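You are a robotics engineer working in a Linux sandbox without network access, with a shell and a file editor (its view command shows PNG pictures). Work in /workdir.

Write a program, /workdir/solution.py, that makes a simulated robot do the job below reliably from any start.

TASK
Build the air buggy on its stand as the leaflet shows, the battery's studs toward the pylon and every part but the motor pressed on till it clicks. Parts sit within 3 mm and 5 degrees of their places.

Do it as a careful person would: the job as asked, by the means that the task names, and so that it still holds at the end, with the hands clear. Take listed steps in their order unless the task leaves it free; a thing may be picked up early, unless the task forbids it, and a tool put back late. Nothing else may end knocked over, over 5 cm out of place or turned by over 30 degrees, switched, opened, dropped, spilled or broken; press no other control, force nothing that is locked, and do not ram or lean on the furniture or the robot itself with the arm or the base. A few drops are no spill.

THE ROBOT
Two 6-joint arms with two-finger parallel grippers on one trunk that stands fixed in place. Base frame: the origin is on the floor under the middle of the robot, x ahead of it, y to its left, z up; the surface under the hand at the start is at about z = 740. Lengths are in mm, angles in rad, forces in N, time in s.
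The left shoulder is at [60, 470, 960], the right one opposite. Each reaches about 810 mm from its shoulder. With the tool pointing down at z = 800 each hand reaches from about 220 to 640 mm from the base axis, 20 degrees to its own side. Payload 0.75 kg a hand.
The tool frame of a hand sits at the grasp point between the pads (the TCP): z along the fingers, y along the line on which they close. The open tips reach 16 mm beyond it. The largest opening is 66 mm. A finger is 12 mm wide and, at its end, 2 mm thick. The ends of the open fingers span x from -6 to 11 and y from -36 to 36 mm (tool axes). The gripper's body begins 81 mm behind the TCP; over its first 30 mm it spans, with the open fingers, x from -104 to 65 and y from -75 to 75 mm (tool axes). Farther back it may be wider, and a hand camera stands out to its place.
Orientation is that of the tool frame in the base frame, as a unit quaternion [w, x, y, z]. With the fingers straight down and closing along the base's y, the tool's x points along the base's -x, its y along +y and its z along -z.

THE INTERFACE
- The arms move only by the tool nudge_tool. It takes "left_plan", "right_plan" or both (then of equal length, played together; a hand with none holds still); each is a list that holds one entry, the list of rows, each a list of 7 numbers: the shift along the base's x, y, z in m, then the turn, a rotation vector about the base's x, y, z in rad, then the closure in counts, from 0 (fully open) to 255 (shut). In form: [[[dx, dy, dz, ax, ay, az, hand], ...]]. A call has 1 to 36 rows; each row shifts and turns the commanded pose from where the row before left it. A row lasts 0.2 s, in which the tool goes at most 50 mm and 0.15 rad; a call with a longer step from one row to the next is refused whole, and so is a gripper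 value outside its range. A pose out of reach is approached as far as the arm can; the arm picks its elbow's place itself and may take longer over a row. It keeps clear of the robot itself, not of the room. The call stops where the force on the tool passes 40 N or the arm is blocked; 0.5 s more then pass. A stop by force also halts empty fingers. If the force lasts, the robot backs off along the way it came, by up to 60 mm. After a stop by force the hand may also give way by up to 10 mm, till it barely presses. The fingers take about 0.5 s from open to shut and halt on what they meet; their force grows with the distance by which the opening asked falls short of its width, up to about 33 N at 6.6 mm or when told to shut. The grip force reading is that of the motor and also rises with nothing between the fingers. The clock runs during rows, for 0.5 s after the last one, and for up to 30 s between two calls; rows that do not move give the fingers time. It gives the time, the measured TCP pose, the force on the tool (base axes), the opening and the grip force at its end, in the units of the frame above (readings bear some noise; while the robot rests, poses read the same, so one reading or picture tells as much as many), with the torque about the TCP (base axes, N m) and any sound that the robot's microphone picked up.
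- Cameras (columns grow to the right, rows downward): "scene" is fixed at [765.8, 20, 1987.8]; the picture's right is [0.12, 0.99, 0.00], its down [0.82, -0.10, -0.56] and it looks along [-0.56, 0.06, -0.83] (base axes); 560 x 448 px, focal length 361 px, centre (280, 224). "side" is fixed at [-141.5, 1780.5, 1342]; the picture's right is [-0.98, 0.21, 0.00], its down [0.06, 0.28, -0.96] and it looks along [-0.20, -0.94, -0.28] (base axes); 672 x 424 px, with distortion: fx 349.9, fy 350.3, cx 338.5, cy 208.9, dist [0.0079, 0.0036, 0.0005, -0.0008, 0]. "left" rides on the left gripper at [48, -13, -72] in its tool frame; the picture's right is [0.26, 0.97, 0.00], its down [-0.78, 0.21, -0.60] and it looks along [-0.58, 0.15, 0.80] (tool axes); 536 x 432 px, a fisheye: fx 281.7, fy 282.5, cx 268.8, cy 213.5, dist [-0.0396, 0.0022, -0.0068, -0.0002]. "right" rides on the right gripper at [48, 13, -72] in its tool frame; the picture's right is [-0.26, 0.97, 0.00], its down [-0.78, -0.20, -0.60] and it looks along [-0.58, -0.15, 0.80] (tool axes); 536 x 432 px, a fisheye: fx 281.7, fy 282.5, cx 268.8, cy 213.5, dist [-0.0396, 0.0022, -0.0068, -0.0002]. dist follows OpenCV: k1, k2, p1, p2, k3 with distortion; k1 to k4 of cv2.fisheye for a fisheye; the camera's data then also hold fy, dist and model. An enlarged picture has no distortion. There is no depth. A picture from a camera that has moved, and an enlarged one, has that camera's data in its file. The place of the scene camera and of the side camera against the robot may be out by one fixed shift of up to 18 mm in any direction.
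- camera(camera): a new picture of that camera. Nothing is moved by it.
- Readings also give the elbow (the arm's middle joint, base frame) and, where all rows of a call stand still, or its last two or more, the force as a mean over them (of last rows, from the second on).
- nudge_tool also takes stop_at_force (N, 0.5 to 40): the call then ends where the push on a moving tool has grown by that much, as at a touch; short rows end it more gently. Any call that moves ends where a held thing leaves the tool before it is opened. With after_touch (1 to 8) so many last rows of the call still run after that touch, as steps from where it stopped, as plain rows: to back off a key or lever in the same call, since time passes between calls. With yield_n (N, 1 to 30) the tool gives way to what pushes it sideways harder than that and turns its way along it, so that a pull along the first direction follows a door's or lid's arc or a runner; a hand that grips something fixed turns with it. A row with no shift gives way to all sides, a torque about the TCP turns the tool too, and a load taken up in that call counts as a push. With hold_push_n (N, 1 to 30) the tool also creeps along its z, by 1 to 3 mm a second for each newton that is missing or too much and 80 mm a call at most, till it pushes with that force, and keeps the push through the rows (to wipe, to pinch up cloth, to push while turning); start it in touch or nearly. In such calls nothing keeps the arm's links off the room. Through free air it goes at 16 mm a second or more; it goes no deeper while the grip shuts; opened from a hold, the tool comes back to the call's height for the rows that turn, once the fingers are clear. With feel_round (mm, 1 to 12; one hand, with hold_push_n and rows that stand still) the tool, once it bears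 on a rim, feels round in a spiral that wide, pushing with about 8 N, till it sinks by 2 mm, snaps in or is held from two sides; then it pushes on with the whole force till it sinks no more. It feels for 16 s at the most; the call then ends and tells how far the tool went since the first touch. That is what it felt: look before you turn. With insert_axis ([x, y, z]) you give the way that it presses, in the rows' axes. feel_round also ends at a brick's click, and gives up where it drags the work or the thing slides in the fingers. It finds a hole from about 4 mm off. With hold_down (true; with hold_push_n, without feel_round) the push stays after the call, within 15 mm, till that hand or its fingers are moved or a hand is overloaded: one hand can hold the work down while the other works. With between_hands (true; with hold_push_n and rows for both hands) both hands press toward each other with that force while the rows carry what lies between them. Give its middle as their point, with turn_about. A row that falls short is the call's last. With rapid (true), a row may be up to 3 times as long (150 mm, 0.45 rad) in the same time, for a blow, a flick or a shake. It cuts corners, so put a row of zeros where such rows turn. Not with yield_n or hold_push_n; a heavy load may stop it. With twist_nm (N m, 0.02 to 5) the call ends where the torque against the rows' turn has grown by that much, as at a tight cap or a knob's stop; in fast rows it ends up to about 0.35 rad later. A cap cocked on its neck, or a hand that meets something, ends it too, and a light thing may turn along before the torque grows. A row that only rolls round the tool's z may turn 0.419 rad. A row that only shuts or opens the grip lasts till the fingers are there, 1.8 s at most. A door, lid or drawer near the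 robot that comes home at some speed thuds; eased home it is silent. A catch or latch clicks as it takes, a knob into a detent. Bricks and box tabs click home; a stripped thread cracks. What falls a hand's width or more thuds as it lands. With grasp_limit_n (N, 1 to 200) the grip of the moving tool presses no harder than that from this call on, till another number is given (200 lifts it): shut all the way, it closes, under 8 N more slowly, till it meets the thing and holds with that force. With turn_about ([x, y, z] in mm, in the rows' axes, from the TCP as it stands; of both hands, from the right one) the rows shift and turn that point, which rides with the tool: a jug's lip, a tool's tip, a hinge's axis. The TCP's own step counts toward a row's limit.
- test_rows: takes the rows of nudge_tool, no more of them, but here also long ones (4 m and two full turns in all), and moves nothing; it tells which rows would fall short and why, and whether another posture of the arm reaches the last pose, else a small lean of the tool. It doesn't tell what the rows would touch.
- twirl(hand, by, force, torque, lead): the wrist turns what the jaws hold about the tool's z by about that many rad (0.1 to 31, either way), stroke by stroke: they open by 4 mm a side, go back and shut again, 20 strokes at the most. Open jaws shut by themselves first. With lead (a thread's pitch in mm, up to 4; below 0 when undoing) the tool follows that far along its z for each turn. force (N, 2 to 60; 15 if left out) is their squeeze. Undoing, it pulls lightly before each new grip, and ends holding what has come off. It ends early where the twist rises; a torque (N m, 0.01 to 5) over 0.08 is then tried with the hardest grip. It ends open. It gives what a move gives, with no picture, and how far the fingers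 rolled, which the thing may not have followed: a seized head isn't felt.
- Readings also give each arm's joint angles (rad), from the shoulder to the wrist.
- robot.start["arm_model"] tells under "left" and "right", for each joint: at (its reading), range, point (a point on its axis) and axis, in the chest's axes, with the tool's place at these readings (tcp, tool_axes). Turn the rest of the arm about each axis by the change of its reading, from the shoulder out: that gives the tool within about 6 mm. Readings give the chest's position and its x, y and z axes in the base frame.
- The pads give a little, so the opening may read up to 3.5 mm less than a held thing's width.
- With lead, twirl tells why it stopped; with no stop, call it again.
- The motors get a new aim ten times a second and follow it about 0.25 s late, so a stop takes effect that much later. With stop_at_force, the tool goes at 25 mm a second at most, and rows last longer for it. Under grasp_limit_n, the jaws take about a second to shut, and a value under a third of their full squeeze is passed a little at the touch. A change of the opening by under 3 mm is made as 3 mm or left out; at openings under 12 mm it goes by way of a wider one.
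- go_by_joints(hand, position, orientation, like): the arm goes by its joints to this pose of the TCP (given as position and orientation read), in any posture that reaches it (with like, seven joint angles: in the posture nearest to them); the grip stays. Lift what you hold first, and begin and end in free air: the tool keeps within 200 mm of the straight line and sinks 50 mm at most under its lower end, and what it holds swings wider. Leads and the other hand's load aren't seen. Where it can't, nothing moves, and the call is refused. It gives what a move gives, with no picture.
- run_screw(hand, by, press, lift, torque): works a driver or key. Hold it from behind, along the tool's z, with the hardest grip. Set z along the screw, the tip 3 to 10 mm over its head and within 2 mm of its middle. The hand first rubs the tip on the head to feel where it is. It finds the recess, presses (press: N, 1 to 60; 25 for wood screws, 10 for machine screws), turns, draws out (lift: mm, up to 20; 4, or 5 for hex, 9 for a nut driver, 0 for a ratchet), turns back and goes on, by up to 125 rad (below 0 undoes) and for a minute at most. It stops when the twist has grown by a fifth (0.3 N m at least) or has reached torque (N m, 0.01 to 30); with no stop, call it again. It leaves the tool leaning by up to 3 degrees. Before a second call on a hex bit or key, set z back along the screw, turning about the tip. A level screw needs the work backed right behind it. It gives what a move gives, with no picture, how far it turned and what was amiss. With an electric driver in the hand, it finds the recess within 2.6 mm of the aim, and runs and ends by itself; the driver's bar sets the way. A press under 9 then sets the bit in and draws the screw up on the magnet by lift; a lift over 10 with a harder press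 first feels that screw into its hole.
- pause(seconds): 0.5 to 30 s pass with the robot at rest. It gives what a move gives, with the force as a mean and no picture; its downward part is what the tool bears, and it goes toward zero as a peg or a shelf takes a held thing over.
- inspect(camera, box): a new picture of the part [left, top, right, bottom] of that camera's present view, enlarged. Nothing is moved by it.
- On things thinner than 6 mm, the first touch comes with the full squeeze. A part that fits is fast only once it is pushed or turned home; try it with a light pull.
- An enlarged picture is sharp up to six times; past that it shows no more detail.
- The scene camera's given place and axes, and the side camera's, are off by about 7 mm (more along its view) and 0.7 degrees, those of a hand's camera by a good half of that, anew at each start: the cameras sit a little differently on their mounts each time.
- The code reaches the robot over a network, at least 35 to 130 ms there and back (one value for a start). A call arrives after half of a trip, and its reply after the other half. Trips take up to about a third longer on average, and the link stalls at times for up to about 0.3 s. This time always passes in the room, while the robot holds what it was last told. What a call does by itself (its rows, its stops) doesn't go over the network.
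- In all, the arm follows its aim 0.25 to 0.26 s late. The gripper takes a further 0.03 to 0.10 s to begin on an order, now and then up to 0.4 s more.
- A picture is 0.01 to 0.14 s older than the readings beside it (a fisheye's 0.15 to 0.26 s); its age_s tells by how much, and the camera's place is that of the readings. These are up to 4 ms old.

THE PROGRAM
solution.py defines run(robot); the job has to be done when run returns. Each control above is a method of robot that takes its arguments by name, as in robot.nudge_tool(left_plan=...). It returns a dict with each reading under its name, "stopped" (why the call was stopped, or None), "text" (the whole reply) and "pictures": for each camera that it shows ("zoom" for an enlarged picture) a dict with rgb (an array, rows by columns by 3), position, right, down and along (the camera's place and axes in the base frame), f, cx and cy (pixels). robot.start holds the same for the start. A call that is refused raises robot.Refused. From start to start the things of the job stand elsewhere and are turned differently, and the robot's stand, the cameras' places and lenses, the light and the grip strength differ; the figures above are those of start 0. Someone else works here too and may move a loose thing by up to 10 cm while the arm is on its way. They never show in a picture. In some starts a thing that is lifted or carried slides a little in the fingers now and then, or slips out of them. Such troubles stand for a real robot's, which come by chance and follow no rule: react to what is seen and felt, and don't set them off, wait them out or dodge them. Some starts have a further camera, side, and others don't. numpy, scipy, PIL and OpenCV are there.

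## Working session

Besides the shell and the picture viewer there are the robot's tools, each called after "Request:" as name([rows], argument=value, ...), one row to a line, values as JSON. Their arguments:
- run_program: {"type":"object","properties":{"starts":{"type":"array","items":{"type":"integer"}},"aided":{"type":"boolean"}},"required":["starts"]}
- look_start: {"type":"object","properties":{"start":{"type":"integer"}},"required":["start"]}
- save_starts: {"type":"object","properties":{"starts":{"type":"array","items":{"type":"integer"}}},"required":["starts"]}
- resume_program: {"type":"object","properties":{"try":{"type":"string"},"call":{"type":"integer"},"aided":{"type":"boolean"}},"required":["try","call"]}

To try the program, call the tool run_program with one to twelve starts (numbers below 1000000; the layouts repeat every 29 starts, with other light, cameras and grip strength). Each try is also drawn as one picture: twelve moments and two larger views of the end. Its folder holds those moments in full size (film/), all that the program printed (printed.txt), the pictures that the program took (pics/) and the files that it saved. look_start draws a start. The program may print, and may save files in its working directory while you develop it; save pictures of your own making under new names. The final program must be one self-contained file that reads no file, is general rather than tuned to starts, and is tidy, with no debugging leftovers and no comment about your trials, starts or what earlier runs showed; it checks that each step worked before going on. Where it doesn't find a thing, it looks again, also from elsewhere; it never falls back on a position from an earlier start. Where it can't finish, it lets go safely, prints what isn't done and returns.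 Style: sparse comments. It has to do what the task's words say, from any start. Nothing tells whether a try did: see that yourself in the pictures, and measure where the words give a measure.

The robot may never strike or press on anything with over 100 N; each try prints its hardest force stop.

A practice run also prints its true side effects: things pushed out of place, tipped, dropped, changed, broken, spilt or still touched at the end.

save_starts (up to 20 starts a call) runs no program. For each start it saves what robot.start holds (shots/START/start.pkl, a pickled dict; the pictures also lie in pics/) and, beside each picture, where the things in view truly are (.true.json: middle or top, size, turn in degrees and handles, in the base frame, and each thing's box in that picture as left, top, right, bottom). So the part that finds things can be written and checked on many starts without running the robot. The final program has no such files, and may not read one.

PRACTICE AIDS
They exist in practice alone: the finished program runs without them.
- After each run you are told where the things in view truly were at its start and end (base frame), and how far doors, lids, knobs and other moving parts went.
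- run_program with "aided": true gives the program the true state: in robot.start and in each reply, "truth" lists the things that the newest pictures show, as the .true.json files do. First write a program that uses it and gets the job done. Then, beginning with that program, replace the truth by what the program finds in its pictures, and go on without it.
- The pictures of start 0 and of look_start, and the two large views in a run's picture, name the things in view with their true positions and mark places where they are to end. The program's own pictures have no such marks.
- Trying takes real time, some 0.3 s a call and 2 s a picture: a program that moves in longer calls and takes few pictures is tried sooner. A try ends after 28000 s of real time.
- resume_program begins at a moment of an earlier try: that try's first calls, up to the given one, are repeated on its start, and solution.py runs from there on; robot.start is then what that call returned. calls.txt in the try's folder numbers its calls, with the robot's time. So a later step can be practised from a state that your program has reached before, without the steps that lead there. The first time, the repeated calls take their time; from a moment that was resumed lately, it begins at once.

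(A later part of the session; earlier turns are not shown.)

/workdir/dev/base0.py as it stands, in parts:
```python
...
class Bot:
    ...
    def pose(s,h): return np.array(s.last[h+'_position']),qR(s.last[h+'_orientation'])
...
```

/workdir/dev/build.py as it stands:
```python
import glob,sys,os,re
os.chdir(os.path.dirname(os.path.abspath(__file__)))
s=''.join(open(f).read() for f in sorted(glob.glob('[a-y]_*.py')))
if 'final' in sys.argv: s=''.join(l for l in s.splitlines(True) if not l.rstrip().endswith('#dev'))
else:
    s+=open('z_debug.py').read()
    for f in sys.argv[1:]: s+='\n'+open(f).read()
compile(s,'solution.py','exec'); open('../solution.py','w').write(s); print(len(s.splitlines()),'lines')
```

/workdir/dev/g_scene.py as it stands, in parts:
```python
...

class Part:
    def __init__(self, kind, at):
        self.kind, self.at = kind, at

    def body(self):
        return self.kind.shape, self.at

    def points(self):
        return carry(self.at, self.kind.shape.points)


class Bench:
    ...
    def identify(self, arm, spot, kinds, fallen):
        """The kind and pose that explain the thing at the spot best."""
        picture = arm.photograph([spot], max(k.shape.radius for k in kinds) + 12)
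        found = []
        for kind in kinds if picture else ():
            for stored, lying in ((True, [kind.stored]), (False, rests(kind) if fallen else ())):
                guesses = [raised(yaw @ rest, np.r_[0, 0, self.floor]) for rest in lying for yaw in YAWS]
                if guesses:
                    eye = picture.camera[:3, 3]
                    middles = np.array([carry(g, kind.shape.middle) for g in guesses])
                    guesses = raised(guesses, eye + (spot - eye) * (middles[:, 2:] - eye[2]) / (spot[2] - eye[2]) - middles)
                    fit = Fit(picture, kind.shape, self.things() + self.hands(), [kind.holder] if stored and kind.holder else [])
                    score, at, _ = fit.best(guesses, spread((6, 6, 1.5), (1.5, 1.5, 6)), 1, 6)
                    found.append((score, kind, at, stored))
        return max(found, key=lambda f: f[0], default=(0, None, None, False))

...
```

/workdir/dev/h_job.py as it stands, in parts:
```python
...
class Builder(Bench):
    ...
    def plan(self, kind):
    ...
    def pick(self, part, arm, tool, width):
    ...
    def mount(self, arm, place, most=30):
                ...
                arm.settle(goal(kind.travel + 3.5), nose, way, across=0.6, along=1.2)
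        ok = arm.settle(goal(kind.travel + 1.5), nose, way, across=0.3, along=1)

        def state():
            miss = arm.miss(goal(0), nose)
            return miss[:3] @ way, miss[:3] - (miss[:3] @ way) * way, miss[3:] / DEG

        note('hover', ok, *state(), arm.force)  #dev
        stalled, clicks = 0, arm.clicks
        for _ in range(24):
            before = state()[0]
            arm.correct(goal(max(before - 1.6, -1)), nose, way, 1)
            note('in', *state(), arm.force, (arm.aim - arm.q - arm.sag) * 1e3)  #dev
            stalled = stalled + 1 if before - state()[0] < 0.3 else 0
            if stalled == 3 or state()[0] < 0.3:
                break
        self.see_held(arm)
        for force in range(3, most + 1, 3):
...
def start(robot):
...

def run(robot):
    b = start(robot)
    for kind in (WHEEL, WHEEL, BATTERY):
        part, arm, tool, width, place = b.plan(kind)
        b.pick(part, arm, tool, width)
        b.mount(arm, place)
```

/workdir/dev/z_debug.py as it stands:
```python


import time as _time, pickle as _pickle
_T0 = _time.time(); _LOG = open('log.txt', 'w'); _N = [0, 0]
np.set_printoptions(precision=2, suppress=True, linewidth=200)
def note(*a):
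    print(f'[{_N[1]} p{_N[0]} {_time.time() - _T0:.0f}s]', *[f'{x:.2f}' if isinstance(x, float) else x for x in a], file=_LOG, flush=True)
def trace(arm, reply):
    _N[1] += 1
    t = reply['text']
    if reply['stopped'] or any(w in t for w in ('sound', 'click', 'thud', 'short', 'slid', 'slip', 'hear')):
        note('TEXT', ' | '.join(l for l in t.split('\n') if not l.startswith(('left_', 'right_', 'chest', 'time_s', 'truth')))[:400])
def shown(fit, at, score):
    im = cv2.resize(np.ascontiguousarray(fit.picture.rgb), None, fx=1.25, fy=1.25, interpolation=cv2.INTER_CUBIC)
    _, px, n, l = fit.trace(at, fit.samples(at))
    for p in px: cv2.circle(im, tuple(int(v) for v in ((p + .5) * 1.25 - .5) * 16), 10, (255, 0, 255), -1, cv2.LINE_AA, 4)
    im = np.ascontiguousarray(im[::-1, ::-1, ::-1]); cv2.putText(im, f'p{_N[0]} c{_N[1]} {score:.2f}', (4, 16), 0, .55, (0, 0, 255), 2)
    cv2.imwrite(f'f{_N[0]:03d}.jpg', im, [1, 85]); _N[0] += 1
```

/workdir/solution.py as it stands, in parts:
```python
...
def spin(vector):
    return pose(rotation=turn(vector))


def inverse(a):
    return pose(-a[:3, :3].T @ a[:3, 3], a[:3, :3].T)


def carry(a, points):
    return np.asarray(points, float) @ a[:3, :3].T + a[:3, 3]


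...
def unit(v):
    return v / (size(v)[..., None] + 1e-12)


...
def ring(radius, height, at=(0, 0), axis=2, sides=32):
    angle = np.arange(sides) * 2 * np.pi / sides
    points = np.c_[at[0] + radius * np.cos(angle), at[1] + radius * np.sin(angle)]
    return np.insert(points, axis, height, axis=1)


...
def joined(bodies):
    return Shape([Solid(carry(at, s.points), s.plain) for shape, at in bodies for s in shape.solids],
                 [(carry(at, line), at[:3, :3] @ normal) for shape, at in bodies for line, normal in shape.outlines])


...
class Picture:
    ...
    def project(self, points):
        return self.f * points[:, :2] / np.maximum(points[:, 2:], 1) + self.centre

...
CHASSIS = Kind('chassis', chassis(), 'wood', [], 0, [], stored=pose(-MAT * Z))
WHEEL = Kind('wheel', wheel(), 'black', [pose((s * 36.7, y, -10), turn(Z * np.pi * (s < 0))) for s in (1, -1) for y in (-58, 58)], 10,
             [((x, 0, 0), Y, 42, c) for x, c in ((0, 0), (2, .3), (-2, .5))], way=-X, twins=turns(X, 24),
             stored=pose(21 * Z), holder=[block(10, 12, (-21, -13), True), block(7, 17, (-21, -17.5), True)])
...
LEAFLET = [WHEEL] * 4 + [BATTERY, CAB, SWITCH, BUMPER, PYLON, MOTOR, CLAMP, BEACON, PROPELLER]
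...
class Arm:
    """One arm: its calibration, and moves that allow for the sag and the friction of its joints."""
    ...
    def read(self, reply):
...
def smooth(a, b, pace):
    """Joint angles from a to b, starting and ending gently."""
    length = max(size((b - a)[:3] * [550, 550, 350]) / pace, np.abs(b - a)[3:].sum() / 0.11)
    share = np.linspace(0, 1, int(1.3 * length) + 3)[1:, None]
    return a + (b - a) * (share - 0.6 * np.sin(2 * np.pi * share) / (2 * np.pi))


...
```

View /workdir/pics/a.png

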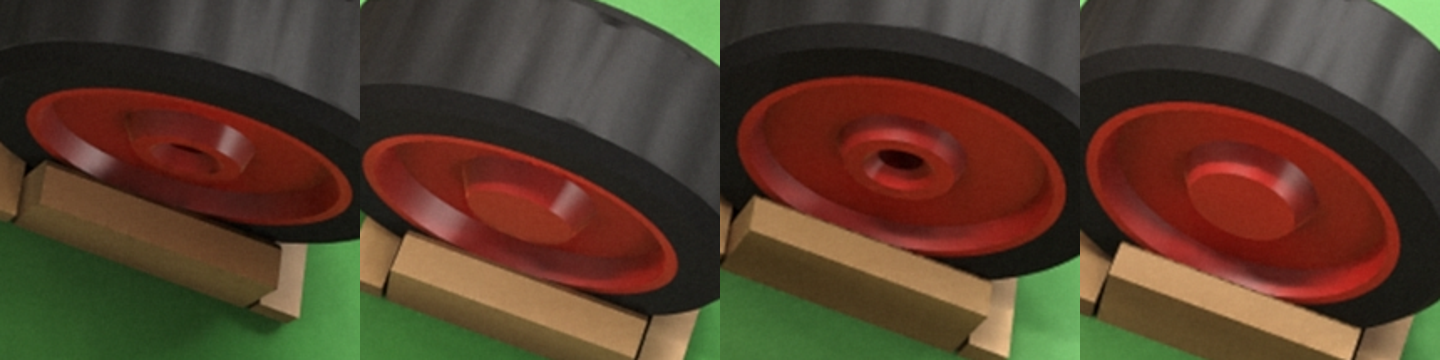

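```bash
cd /workdir/dev && python - <<'E'
import re
s=open('g_scene.py').read()
s=s.replace('''class Part:
''','''def hole_first(picture, at):
    """The wheel's pose, turned round if need be so that its hole lies where the model has it."""
    face = np.sign((inverse(at) @ picture.camera)[0, 3])
    hub = np.vstack([ring(r, face * 6.5, axis=0, sides=16) for r in (0.7, 1.4, 2, 2.6)])
    pixels = picture.project(carry(inverse(picture.camera) @ at, hub)).astype(np.float32)
    dark, light = np.percentile(cv2.remap(picture.smooth[..., 0], pixels[None], None, cv2.INTER_LINEAR), (8, 92))
    note('hub', face, dark, light, dark / light, unit((inverse(at) @ picture.camera)[:3, 3])[0])  #dev
    return at if (dark < 0.72 * light) == (face < 0) else at @ spin(Z * np.pi)


class Part:
''')
s=s.replace("found.append((score, kind, at, stored))","found.append((score, kind, hole_first(picture, at) if kind is WHEEL else at, stored))")
open('g_scene.py','w').write(s)

open('z_debug.py','a').write('''
_C = [0]
class Counted:
    def __init__(self, robot): self._r = robot
    def __getattr__(self, name):
        v = getattr(self._r, name)
        if name in ('start', 'Refused'): return v
        def call(**k):
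            _C[0] += 1
            return v(**k)
        return call
_KINDS = {k.name: k for k in LEAFLET}
def _pack(v):
    if isinstance(v, Part): return ('P', {k: _pack(x) for k, x in v.__dict__.items()})
    if isinstance(v, Kind): return ('K', v.name)
    if isinstance(v, Shape): return ('H', next(k.name for k in LEAFLET if k.holder is v))
    if isinstance(v, list): return ('L', [_pack(x) for x in v])
    if isinstance(v, tuple): return ('T', [_pack(x) for x in v])
    return ('V', v)
def _unpack(v):
    t, x = v
    if t == 'P':
        p = Part(None, None); p.__dict__.update({k: _unpack(y) for k, y in x.items()}); return p
    return _KINDS[x] if t == 'K' else _KINDS[x].holder if t == 'H' else [_unpack(y) for y in x] if t == 'L' else tuple(_unpack(y) for y in x) if t == 'T' else x
def checkpoint(b, name=''):
    state = dict(calls=_C[0], arms=[{k: (dict(v, rgb=np.zeros(v['rgb'].shape[:2] + (0,))) if k == 'lens' else v) for k, v in a.__dict__.items() if k != 'robot'} for a in b.arms],
                 held=[_pack(b.held[a]) for a in b.arms], rest={k: _pack(v) for k, v in b.__dict__.items() if k not in ('arms', 'held', 'buggy', 'robot')})
    _pickle.dump(state, open(f'ck{_C[0]}.pkl', 'wb')); note('CHECKPOINT', _C[0], name)
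def restore(robot, cls):
    import base64
    state = _pickle.loads(base64.b64decode(_STATE))
    b = cls.__new__(cls); b.arms = [Arm.__new__(Arm) for _ in range(2)]
    for a, d in zip(b.arms, state['arms']): a.__dict__.update(d); a.robot = robot
    b.held = {a: _unpack(h) for a, h in zip(b.arms, state['held'])}
    b.__dict__.update({k: _unpack(v) for k, v in state['rest'].items()})
    b.buggy = joined([(CHASSIS.shape, pose())] + [p.body() for p in b.mounted]); _C[0] = state['calls']
    return b
_STATE = None
''')
s=open('z_debug.py').read().replace("f'[{_N[1]} p{_N[0]}","f'[{_C[0]} p{_N[0]}").replace("c{_N[1]}","c{_C[0]}")
open('z_debug.py','w').write(s)
open('build.py','w').write('''import glob,sys,os,re,base64
# build.py [final] [extra.py ...] [RUN:CALL to resume from a checkpoint]
os.chdir(os.path.dirname(os.path.abspath(__file__)))
s=''.join(open(f).read() for f in sorted(glob.glob('[a-y]_*.py')))
if 'final' in sys.argv: s=''.join(l for l in s.splitlines(True) if not l.rstrip().endswith('#dev'))
else:
    s+=open('z_debug.py').read()
    for f in sys.argv[1:]:
        if ':' in f:
            r,c=f.split(':'); s+='\\n_STATE = %r\\n'%base64.b64encode(open(glob.glob(f'../runs/{r}*/ck{c}.pkl')[0],'rb').read())
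        else: s+='\\n'+open(f).read()
compile(s,'solution.py','exec'); open('../solution.py','w').write(s); print(len(s.splitlines()),'lines')
''')
s=open('h_job.py').read()
i=s.index('def run(robot):')
s=s[:i]+'''def run(robot):
    robot = Counted(robot)
    b = restore(robot, Builder) if _STATE else start(robot)
    try:
        for kind in LEAFLET[len(b.mounted):][:2]:
            checkpoint(b, kind.name)
            part, arm, tool, width, place = b.plan(kind)
            b.pick(part, arm, tool, width)
            b.mount(arm, place, 15)
        checkpoint(b, 'end')
    except Trouble as t:
        note('TROUBLE', t)
'''
s=s.replace("        stalled, clicks = 0, arm.clicks\n","        checkpoint(self, 'hover')  #dev\n        stalled, clicks = 0, arm.clicks\n")
open('h_job.py','w').write(s)
E
mkdir -p old && mv base0.py dims.py fit_*.py id?.py t?.py tri.py survey1.py *.pkl old/ && python build.py
```

```text
1331 lines
```

Request:
run_program(starts=[0])

```text
start 0: the program ran to its end; ended at 480 s after 240 calls; force stops 0; side effects: none; picture: runs/014_start0/film.png
truly, at the start (base frame, mm): buggy motor middle [450.0, -130.0, 780.0], turned 0.0 degrees; buggy wheel middle [335.0, 277.0, 786.0], turned -90.0 degrees; buggy wheel middle [335.0, 201.0, 786.0], turned -90.0 degrees; buggy wheel middle [397.0, 277.0, 786.0], turned -90.0 degrees; buggy wheel middle [397.0, 201.0, 786.0], turned -90.0 degrees; motor pylon middle [520.0, -140.0, 791.0], turned -90.0 degrees; motor clamp middle [450.0, -215.0, 773.0], turned -90.0 degrees; buggy propeller middle [520.0, -220.0, 785.0], turned -90.0 degrees; purple block battery middle [375.0, -145.0, 774.0], turned -90.0 degrees; buggy cab middle [500.0, 240.0, 788.0], turned -90.0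 degrees; roof beacon middle [385.0, -225.0, 783.0], turned -90.0 degrees; buggy switch middle [315.0, -140.0, 780.0], turned -90.0 degrees; buggy bumper middle [320.0, -215.0, 772.0], turned 0.0 degrees; front right axle middle [398.0, -33.0, 787.0], turned to 0.0 degrees (shut 0.0, open 360.0); buggy chassis middle [430.0, 18.0, 795.0], turned -90.0 degrees; rear right axle middle [398.0, 83.0, 787.0], turned to 0.0 degrees (shut 0.0, open 360.0)
truly, at the end (base frame, mm): buggy motor middle [451.0, -130.0, 780.0], turned 0.0 degrees; buggy wheel middle [338.0, 278.0, 786.0], turned -90.0 degrees; buggy wheel middle [396.0, 84.0, 787.0], turned 89.0 degrees; buggy wheel middle [400.0, 278.0, 786.0], turned -90.0 degrees; buggy wheel middle [470.0, 82.0, 787.0], turned -91.0 degrees; motor pylon middle [521.0, -140.0, 791.0], turned -90.0 degrees; motor clamp middle [451.0, -215.0, 773.0], turned -90.0 degrees; buggy propeller middle [521.0, -220.0, 785.0], turned -90.0 degrees; purple block battery middle [376.0, -144.0, 774.0], turned -90.0 degrees; buggy cab middle [503.0, 240.0, 788.0], turned -90.0 degrees; roof beacon middle [386.0, -224.0, 783.0], turned -90.0 degrees; buggy switch middle [316.0, -139.0, 780.0], turned -90.0 degrees; buggy bumper middle [321.0, -214.0, 772.0], turned 0.0 degrees; rear right axle middle [401.0, 84.0, 787.0], turned to 7.5 degrees (shut 0.0, open 360.0); buggy chassis middle [432.0, 19.0, 795.0], turned -91.0 degrees; air buggy board middle [427.0, 26.0, 768.0], turned -90.0 degrees
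truly, parts that move: front right axle turns from 0 (shut) to 360 (open) degrees: 0 at the start, 0 to 0 on the way, 0 at the end; rear right axle turns from 0 (shut) to 360 (open) degrees: 0 at the start, -1 to 11.4 on the way, 7.5 at the end; front left axle turns from 0 (shut) to 360 (open) degrees: -0 at the start, -0 to -0 on the way, -0 at the end; rear left axle turns from 0 (shut) to 360 (open) degrees: -0 at the start, -9.3 to 6.4 on the way, 6 at the end
```

```bash
cd /workdir && grep hub runs/014_start0/log.txt; sed -n '/plan wheel/,$p' runs/014_start0/log.txt | cut -c1-170
```

```text
[102 p24 100s] hub -1.00 79.10 115.73 0.68 -0.34
[103 p25 101s] hub -1.00 137.33 141.80 0.97 -0.35
[104 p26 102s] hub -1.00 32.88 151.40 0.22 -0.53
[105 p27 103s] hub -1.00 137.85 145.61 0.95 -0.55
[133 p54 127s] plan wheel [0.8] ('left', array([-0.18, -0.  , -0.98]), array([-0.98,  0.  ,  0.18]), np.int64(42), array([470.67,  81.34, 788.08]))
[136 p55 132s] see wheel 0.76 [ 0.11 -0.62 -0.03  0.3  -0.23  0.02]
[149 p55 136s] at grip [ 0.1   0.22 -0.21 -0.19 -0.32  0.15]
[150 p56 137s] see wheel 0.68 [-0.18  0.1   0.02  0.    0.08  0.01]
[151 p56 137s] shut 40.50 42
[152 p56 139s] lifted [ 0.56 -1.35  1.61 -0.   -0.   -0.  ] [-1.   0.5 -3.5]
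[154 p57 141s] held wheel 0.74 [ 0.59 -0.86 -0.87  0.   -0.01 -0.16] [0.05 0.06 0.17 1.32 0.08 0.1 ] 40.50
[156 p58 145s] buggy 0.81 [ 0.54 -0.21  0.34  0.09  0.08 -0.05] [0.04 0.03 0.07 0.08 0.14 0.04]
[157 p59 146s] held wheel 0.70 [ 0.08 -0.07 -0.11 -0.11 -0.05  0.06] [0.05 0.07 0.16 1.32 0.09 0.1 ] 40.50
[160 p60 148s] buggy 0.81 [ 0.24 -0.44  0.43  0.09  0.11 -0.03] [0.04 0.03 0.07 0.08 0.15 0.04]
[161 p61 149s] held wheel 0.70 [ 0.02 -0.   -0.02 -0.11 -0.02  0.01] [0.05 0.08 0.16 1.32 0.09 0.1 ] 40.50
[163 p61 151s] hover True 10.73 [0.   0.07 0.16] [ 0.03 -0.25 -0.11] [ 5.2 -3.5 -1.8]
[163 p61 151s] CHECKPOINT 163 hover
[164 p61 151s] in 10.26 [-0.   -0.31  0.49] [-0.18  0.01  0.12] [ 6.5 -4.4 -1.9] [ -2.33 -12.77   5.35  -0.9   -0.58   0.71]
[165 p61 152s] in 9.64 [-0.   -0.79  0.62] [-0.23  0.15 -0.1 ] [ 7.6 -4.1 -1.6] [ -2.64 -10.29   0.01  -4.29   5.85   1.5 ]
[166 p61 153s] in 7.97 [-0.   -0.41  0.61] [-0.31  0.02  0.08] [ 8.7 -3.8 -1.8] [ -1.51 -10.2    2.63  -8.9    6.     3.95]
[167 p61 154s] in 7.41 [ 0.   -0.05  0.31] [ 0.01 -0.33 -0.25] [ 7.7 -4.1 -1.6] [ -3.46 -12.48   5.13  -4.73  -1.97   6.97]
[168 p61 155s] in 7.37 [0.   0.02 0.47] [ 0.09  0.   -0.05] [ 8.  -4.8 -1.2] [ -4.76 -14.01   6.23   3.38   2.02   4.24]
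[169 p61 156s] in 7.02 [-0.   -1.06  0.71] [ 0.03  0.11 -0.07] [ 8.7 -5.1 -1.6] [ -7.01 -13.05   2.18   4.27   7.48   0.25]
[170 p61 157s] in 6.40 [-0.   -1.6   0.01] [-0.18  0.02 -0.14] [ 4.2 -2.7 -1.4] [ -8.92 -11.49   1.61   0.54   7.53   2.87]
[171 p61 158s] in 6.47 [-0.   -1.09  0.05] [-0.22  0.34 -0.18] [ 7.1 -3.2 -1.5] [-9.55 -9.34  0.81 -6.67  4.37  4.91]
[172 p61 159s] in 6.26 [-0.   -0.59 -0.37] [0.1  0.46 0.03] [ 7.9 -2.9 -3. ] [-11.08  -8.21   2.15  -6.02   7.58  -1.43]
[173 p61 160s] in 6.16 [-0.   -0.56 -0.48] [ 0.06  0.35 -0.17] [ 8.  -2.6 -1.7] [-12.61  -7.74   3.97  -6.87   9.08  -1.58]
[174 p62 161s] held wheel 0.66 [-0.02  0.    0.03 -0.03  0.03 -0.04] [0.05 0.08 0.16 1.32 0.1  0.1 ] 40.50
[175 p62 162s] bear 3 4.15 [-0.   -1.07 -0.34] [-0.09  0.23 -0.05] [ 9.31 -2.39 -0.59] 0
[176 p62 163s] bear 6 0.49 [-0.   -0.86 -0.32] [-0.23  0.    0.27] [10.15 -0.4   0.26] 0
[177 p62 164s] bear 9 -0.71 [-0.   -1.18 -0.34] [-0.61 -0.12  0.12] [12.22 -0.37 -1.28] 0
[178 p62 166s] bear 12 -1.46 [-0.   -1.44 -0.49] [-0.8  -0.07 -0.09] [18.05 -1.52 -1.36] 0
[179 p62 167s] TEXT left joints allow a turn about the tool's z of: [3.142, -2.793] | heard: snap
[179 p62 167s] bear 15 -2.47 [-0.   -1.69 -0.7 ] [-1.08  0.03 -0.18] [20.72 -0.44 -1.75] 0
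[180 p62 169s] eased -1.70 [-0.   -0.81 -0.67] [-0.86 -0.21 -1.06] [ 5.73 -3.37  0.91]
[181 p63 170s] buggy 0.79 [ 0.37 -0.52  0.74 -0.17 -0.17  1.33] [0.03 0.04 0.07 0.08 0.12 0.04]
[182 p64 171s] held wheel 0.47 [-0.06 -0.08 -0.02 -0.01 -0.15  0.15] [0.08 0.08 0.16 1.35 0.19 0.15] 40.50
[182 p64 171s] seated -0.43 [-0.   -0.18 -0.52] [-1.11 -0.3   0.36]
[185 p64 174s] CHECKPOINT 185 wheel
[185 p64 175s] plan wheel [3.2] ('left', array([-0., -0., -1.]), array([-1.,  0.,  0.]), np.int64(42), array([396.33,  79.98, 788.44]))
[188 p65 178s] see wheel 0.74 [-0.17 -0.3  -0.81  0.29 -0.06  0.04]
[194 p65 181s] at grip [-0.18 -0.3   0.46  0.02  0.   -0.04]
[195 p66 181s] see wheel 0.67 [ 0.05 -0.19  0.22 -0.08 -0.06 -0.08]
[196 p66 182s] shut 40.70 42
[197 p66 185s] lifted [ 0.37 -0.42 -0.71  0.    0.   -0.  ] [ 0.4 -0.3 -4.2]
[199 p67 186s] held wheel 0.66 [-0.    0.   -0.02  0.03  0.32  0.1 ] [0.06 0.04 0.13 1.1  0.09 0.12] 40.70
[202 p68 193s] buggy 0.81 [ 0.35  0.21  0.29 -0.01 -0.06  1.33] [0.03 0.03 0.05 0.06 0.15 0.04]
[203 p69 193s] held wheel 0.68 [ 0.01 -0.01 -0.01  0.01 -0.    0.01] [0.05 0.06 0.1  1.06 0.09 0.11] 40.70
[207 p70 197s] buggy 0.78 [ 0.31  0.22  0.16  0.   -0.01  1.36] [0.04 0.03 0.05 0.06 0.14 0.04]
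[208 p71 198s] held wheel 0.66 [ 0.   -0.   -0.    0.01 -0.01 -0.01] [0.06 0.06 0.1  1.07 0.1  0.11] 40.70
[219 p71 203s] hover False 10.93 [ 0.02 -0.79  0.24] [-0.2  -0.34  0.08] [ 0.5 -0.2  1.4]
[219 p71 203s] CHECKPOINT 219 hover
[220 p71 204s] in 8.86 [-0.01  0.35 -0.14] [ 0.05  0.17 -0.27] [-1.9  0.9  1. ] [ 2.11  8.77 -3.48 -0.04  1.99  2.83]
[221 p71 204s] in 7.70 [ 0.01 -0.55 -0.04] [ 0.04  0.18 -0.34] [-2.8  2.7 -0.2] [ 2.39 10.98 -7.63 -3.21  5.46  8.31]
[222 p71 206s] in 6.46 [ 0.02 -0.85 -0.36] [ 0.16 -0.08  0.32] [-4.4  4.9  0.1] [-0.89 11.55 -7.37  3.57 -0.16 -5.32]
[223 p71 207s] in 5.50 [ 0.02 -0.68  0.18] [-0.17 -0.19  0.02] [-6.6  5.8  2.9] [-1.09  9.97 -4.02  0.44 -9.55 -1.35]
[224 p71 208s] in 3.80 [ 0.01 -0.35 -0.21] [-0.08  0.13 -0.17] [-4.9  4.2  1.2] [ 1.71 11.05 -4.96 -3.65 -7.85  4.21]
[225 p71 208s] in 3.01 [ 0.01 -0.52 -0.24] [0.01 0.2  0.04] [-3.7  3.1  0.7] [ 2.34 13.73 -9.2  -4.71  4.06  3.49]
[226 p71 210s] in 2.51 [ 0.01 -0.5   0.26] [-0.    0.2   0.01] [-5.4  5.6  2.5] [  3.75  15.49 -13.53  -6.68   6.68   5.08]
[227 p71 211s] in 2.11 [ 0.   -0.17  0.34] [-0.08  0.04  0.04] [-5.2  6.2  2.4] [  5.3   15.31 -13.74  -8.5    4.18   7.1 ]
[228 p71 212s] in -0.77 [-0.    0.06  0.05] [ 0.06 -0.07  0.  ] [-5.   5.1  0.5] [ 2.06 11.53 -6.54 -5.75 -1.39  3.14]
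[229 p72 213s] held wheel 0.42 [ 0.37 -0.3  -0.7  -0.04  0.18  0.6 ] [0.12 0.13 0.17 1.25 0.2  0.2 ] 40.70
[230 p72 214s] bear 3 -1.73 [ 0.01 -0.48 -0.39] [0.   0.39 0.98] [-7.22  2.57  3.17] 0
[231 p72 216s] bear 6 -2.55 [ 0.04 -1.52 -0.65] [-0.    0.3   1.28] [-11.08   3.89   2.92] 0
[232 p72 217s] bear 9 -2.83 [ 0.04 -1.5  -0.64] [0.1  0.24 1.71] [-14.71   2.69   1.2 ] 0
[233 p72 219s] bear 12 -3.29 [ 0.03 -1.39 -0.42] [0.14 0.17 1.72] [-17.26   2.44   1.76] 0
[234 p72 221s] bear 15 -5.86 [ 0.05 -2.32 -0.71] [0.17 0.15 1.6 ] [-19.7    1.76   0.76] 0
[235 p72 222s] eased -4.20 [ 0.04 -1.76 -0.52] [0.19 0.06 1.78] [-1.92  0.78 -0.34]
[236 p73 223s] buggy 0.45 [ 0.18  0.32  0.01  0.02 -0.49 -0.84] [0.07 0.04 0.06 0.07 0.16 0.07]
[237 p74 224s] held wheel 0.42 [ 0.17 -0.08 -0.2  -0.02  0.19  0.03] [0.13 0.13 0.17 1.24 0.19 0.2 ] 40.70
[237 p74 224s] seated -2.18 [ 0.02 -0.65 -1.1 ] [ 0.24 -0.23 -0.44]
[240 p74 227s] CHECKPOINT 240 end
```

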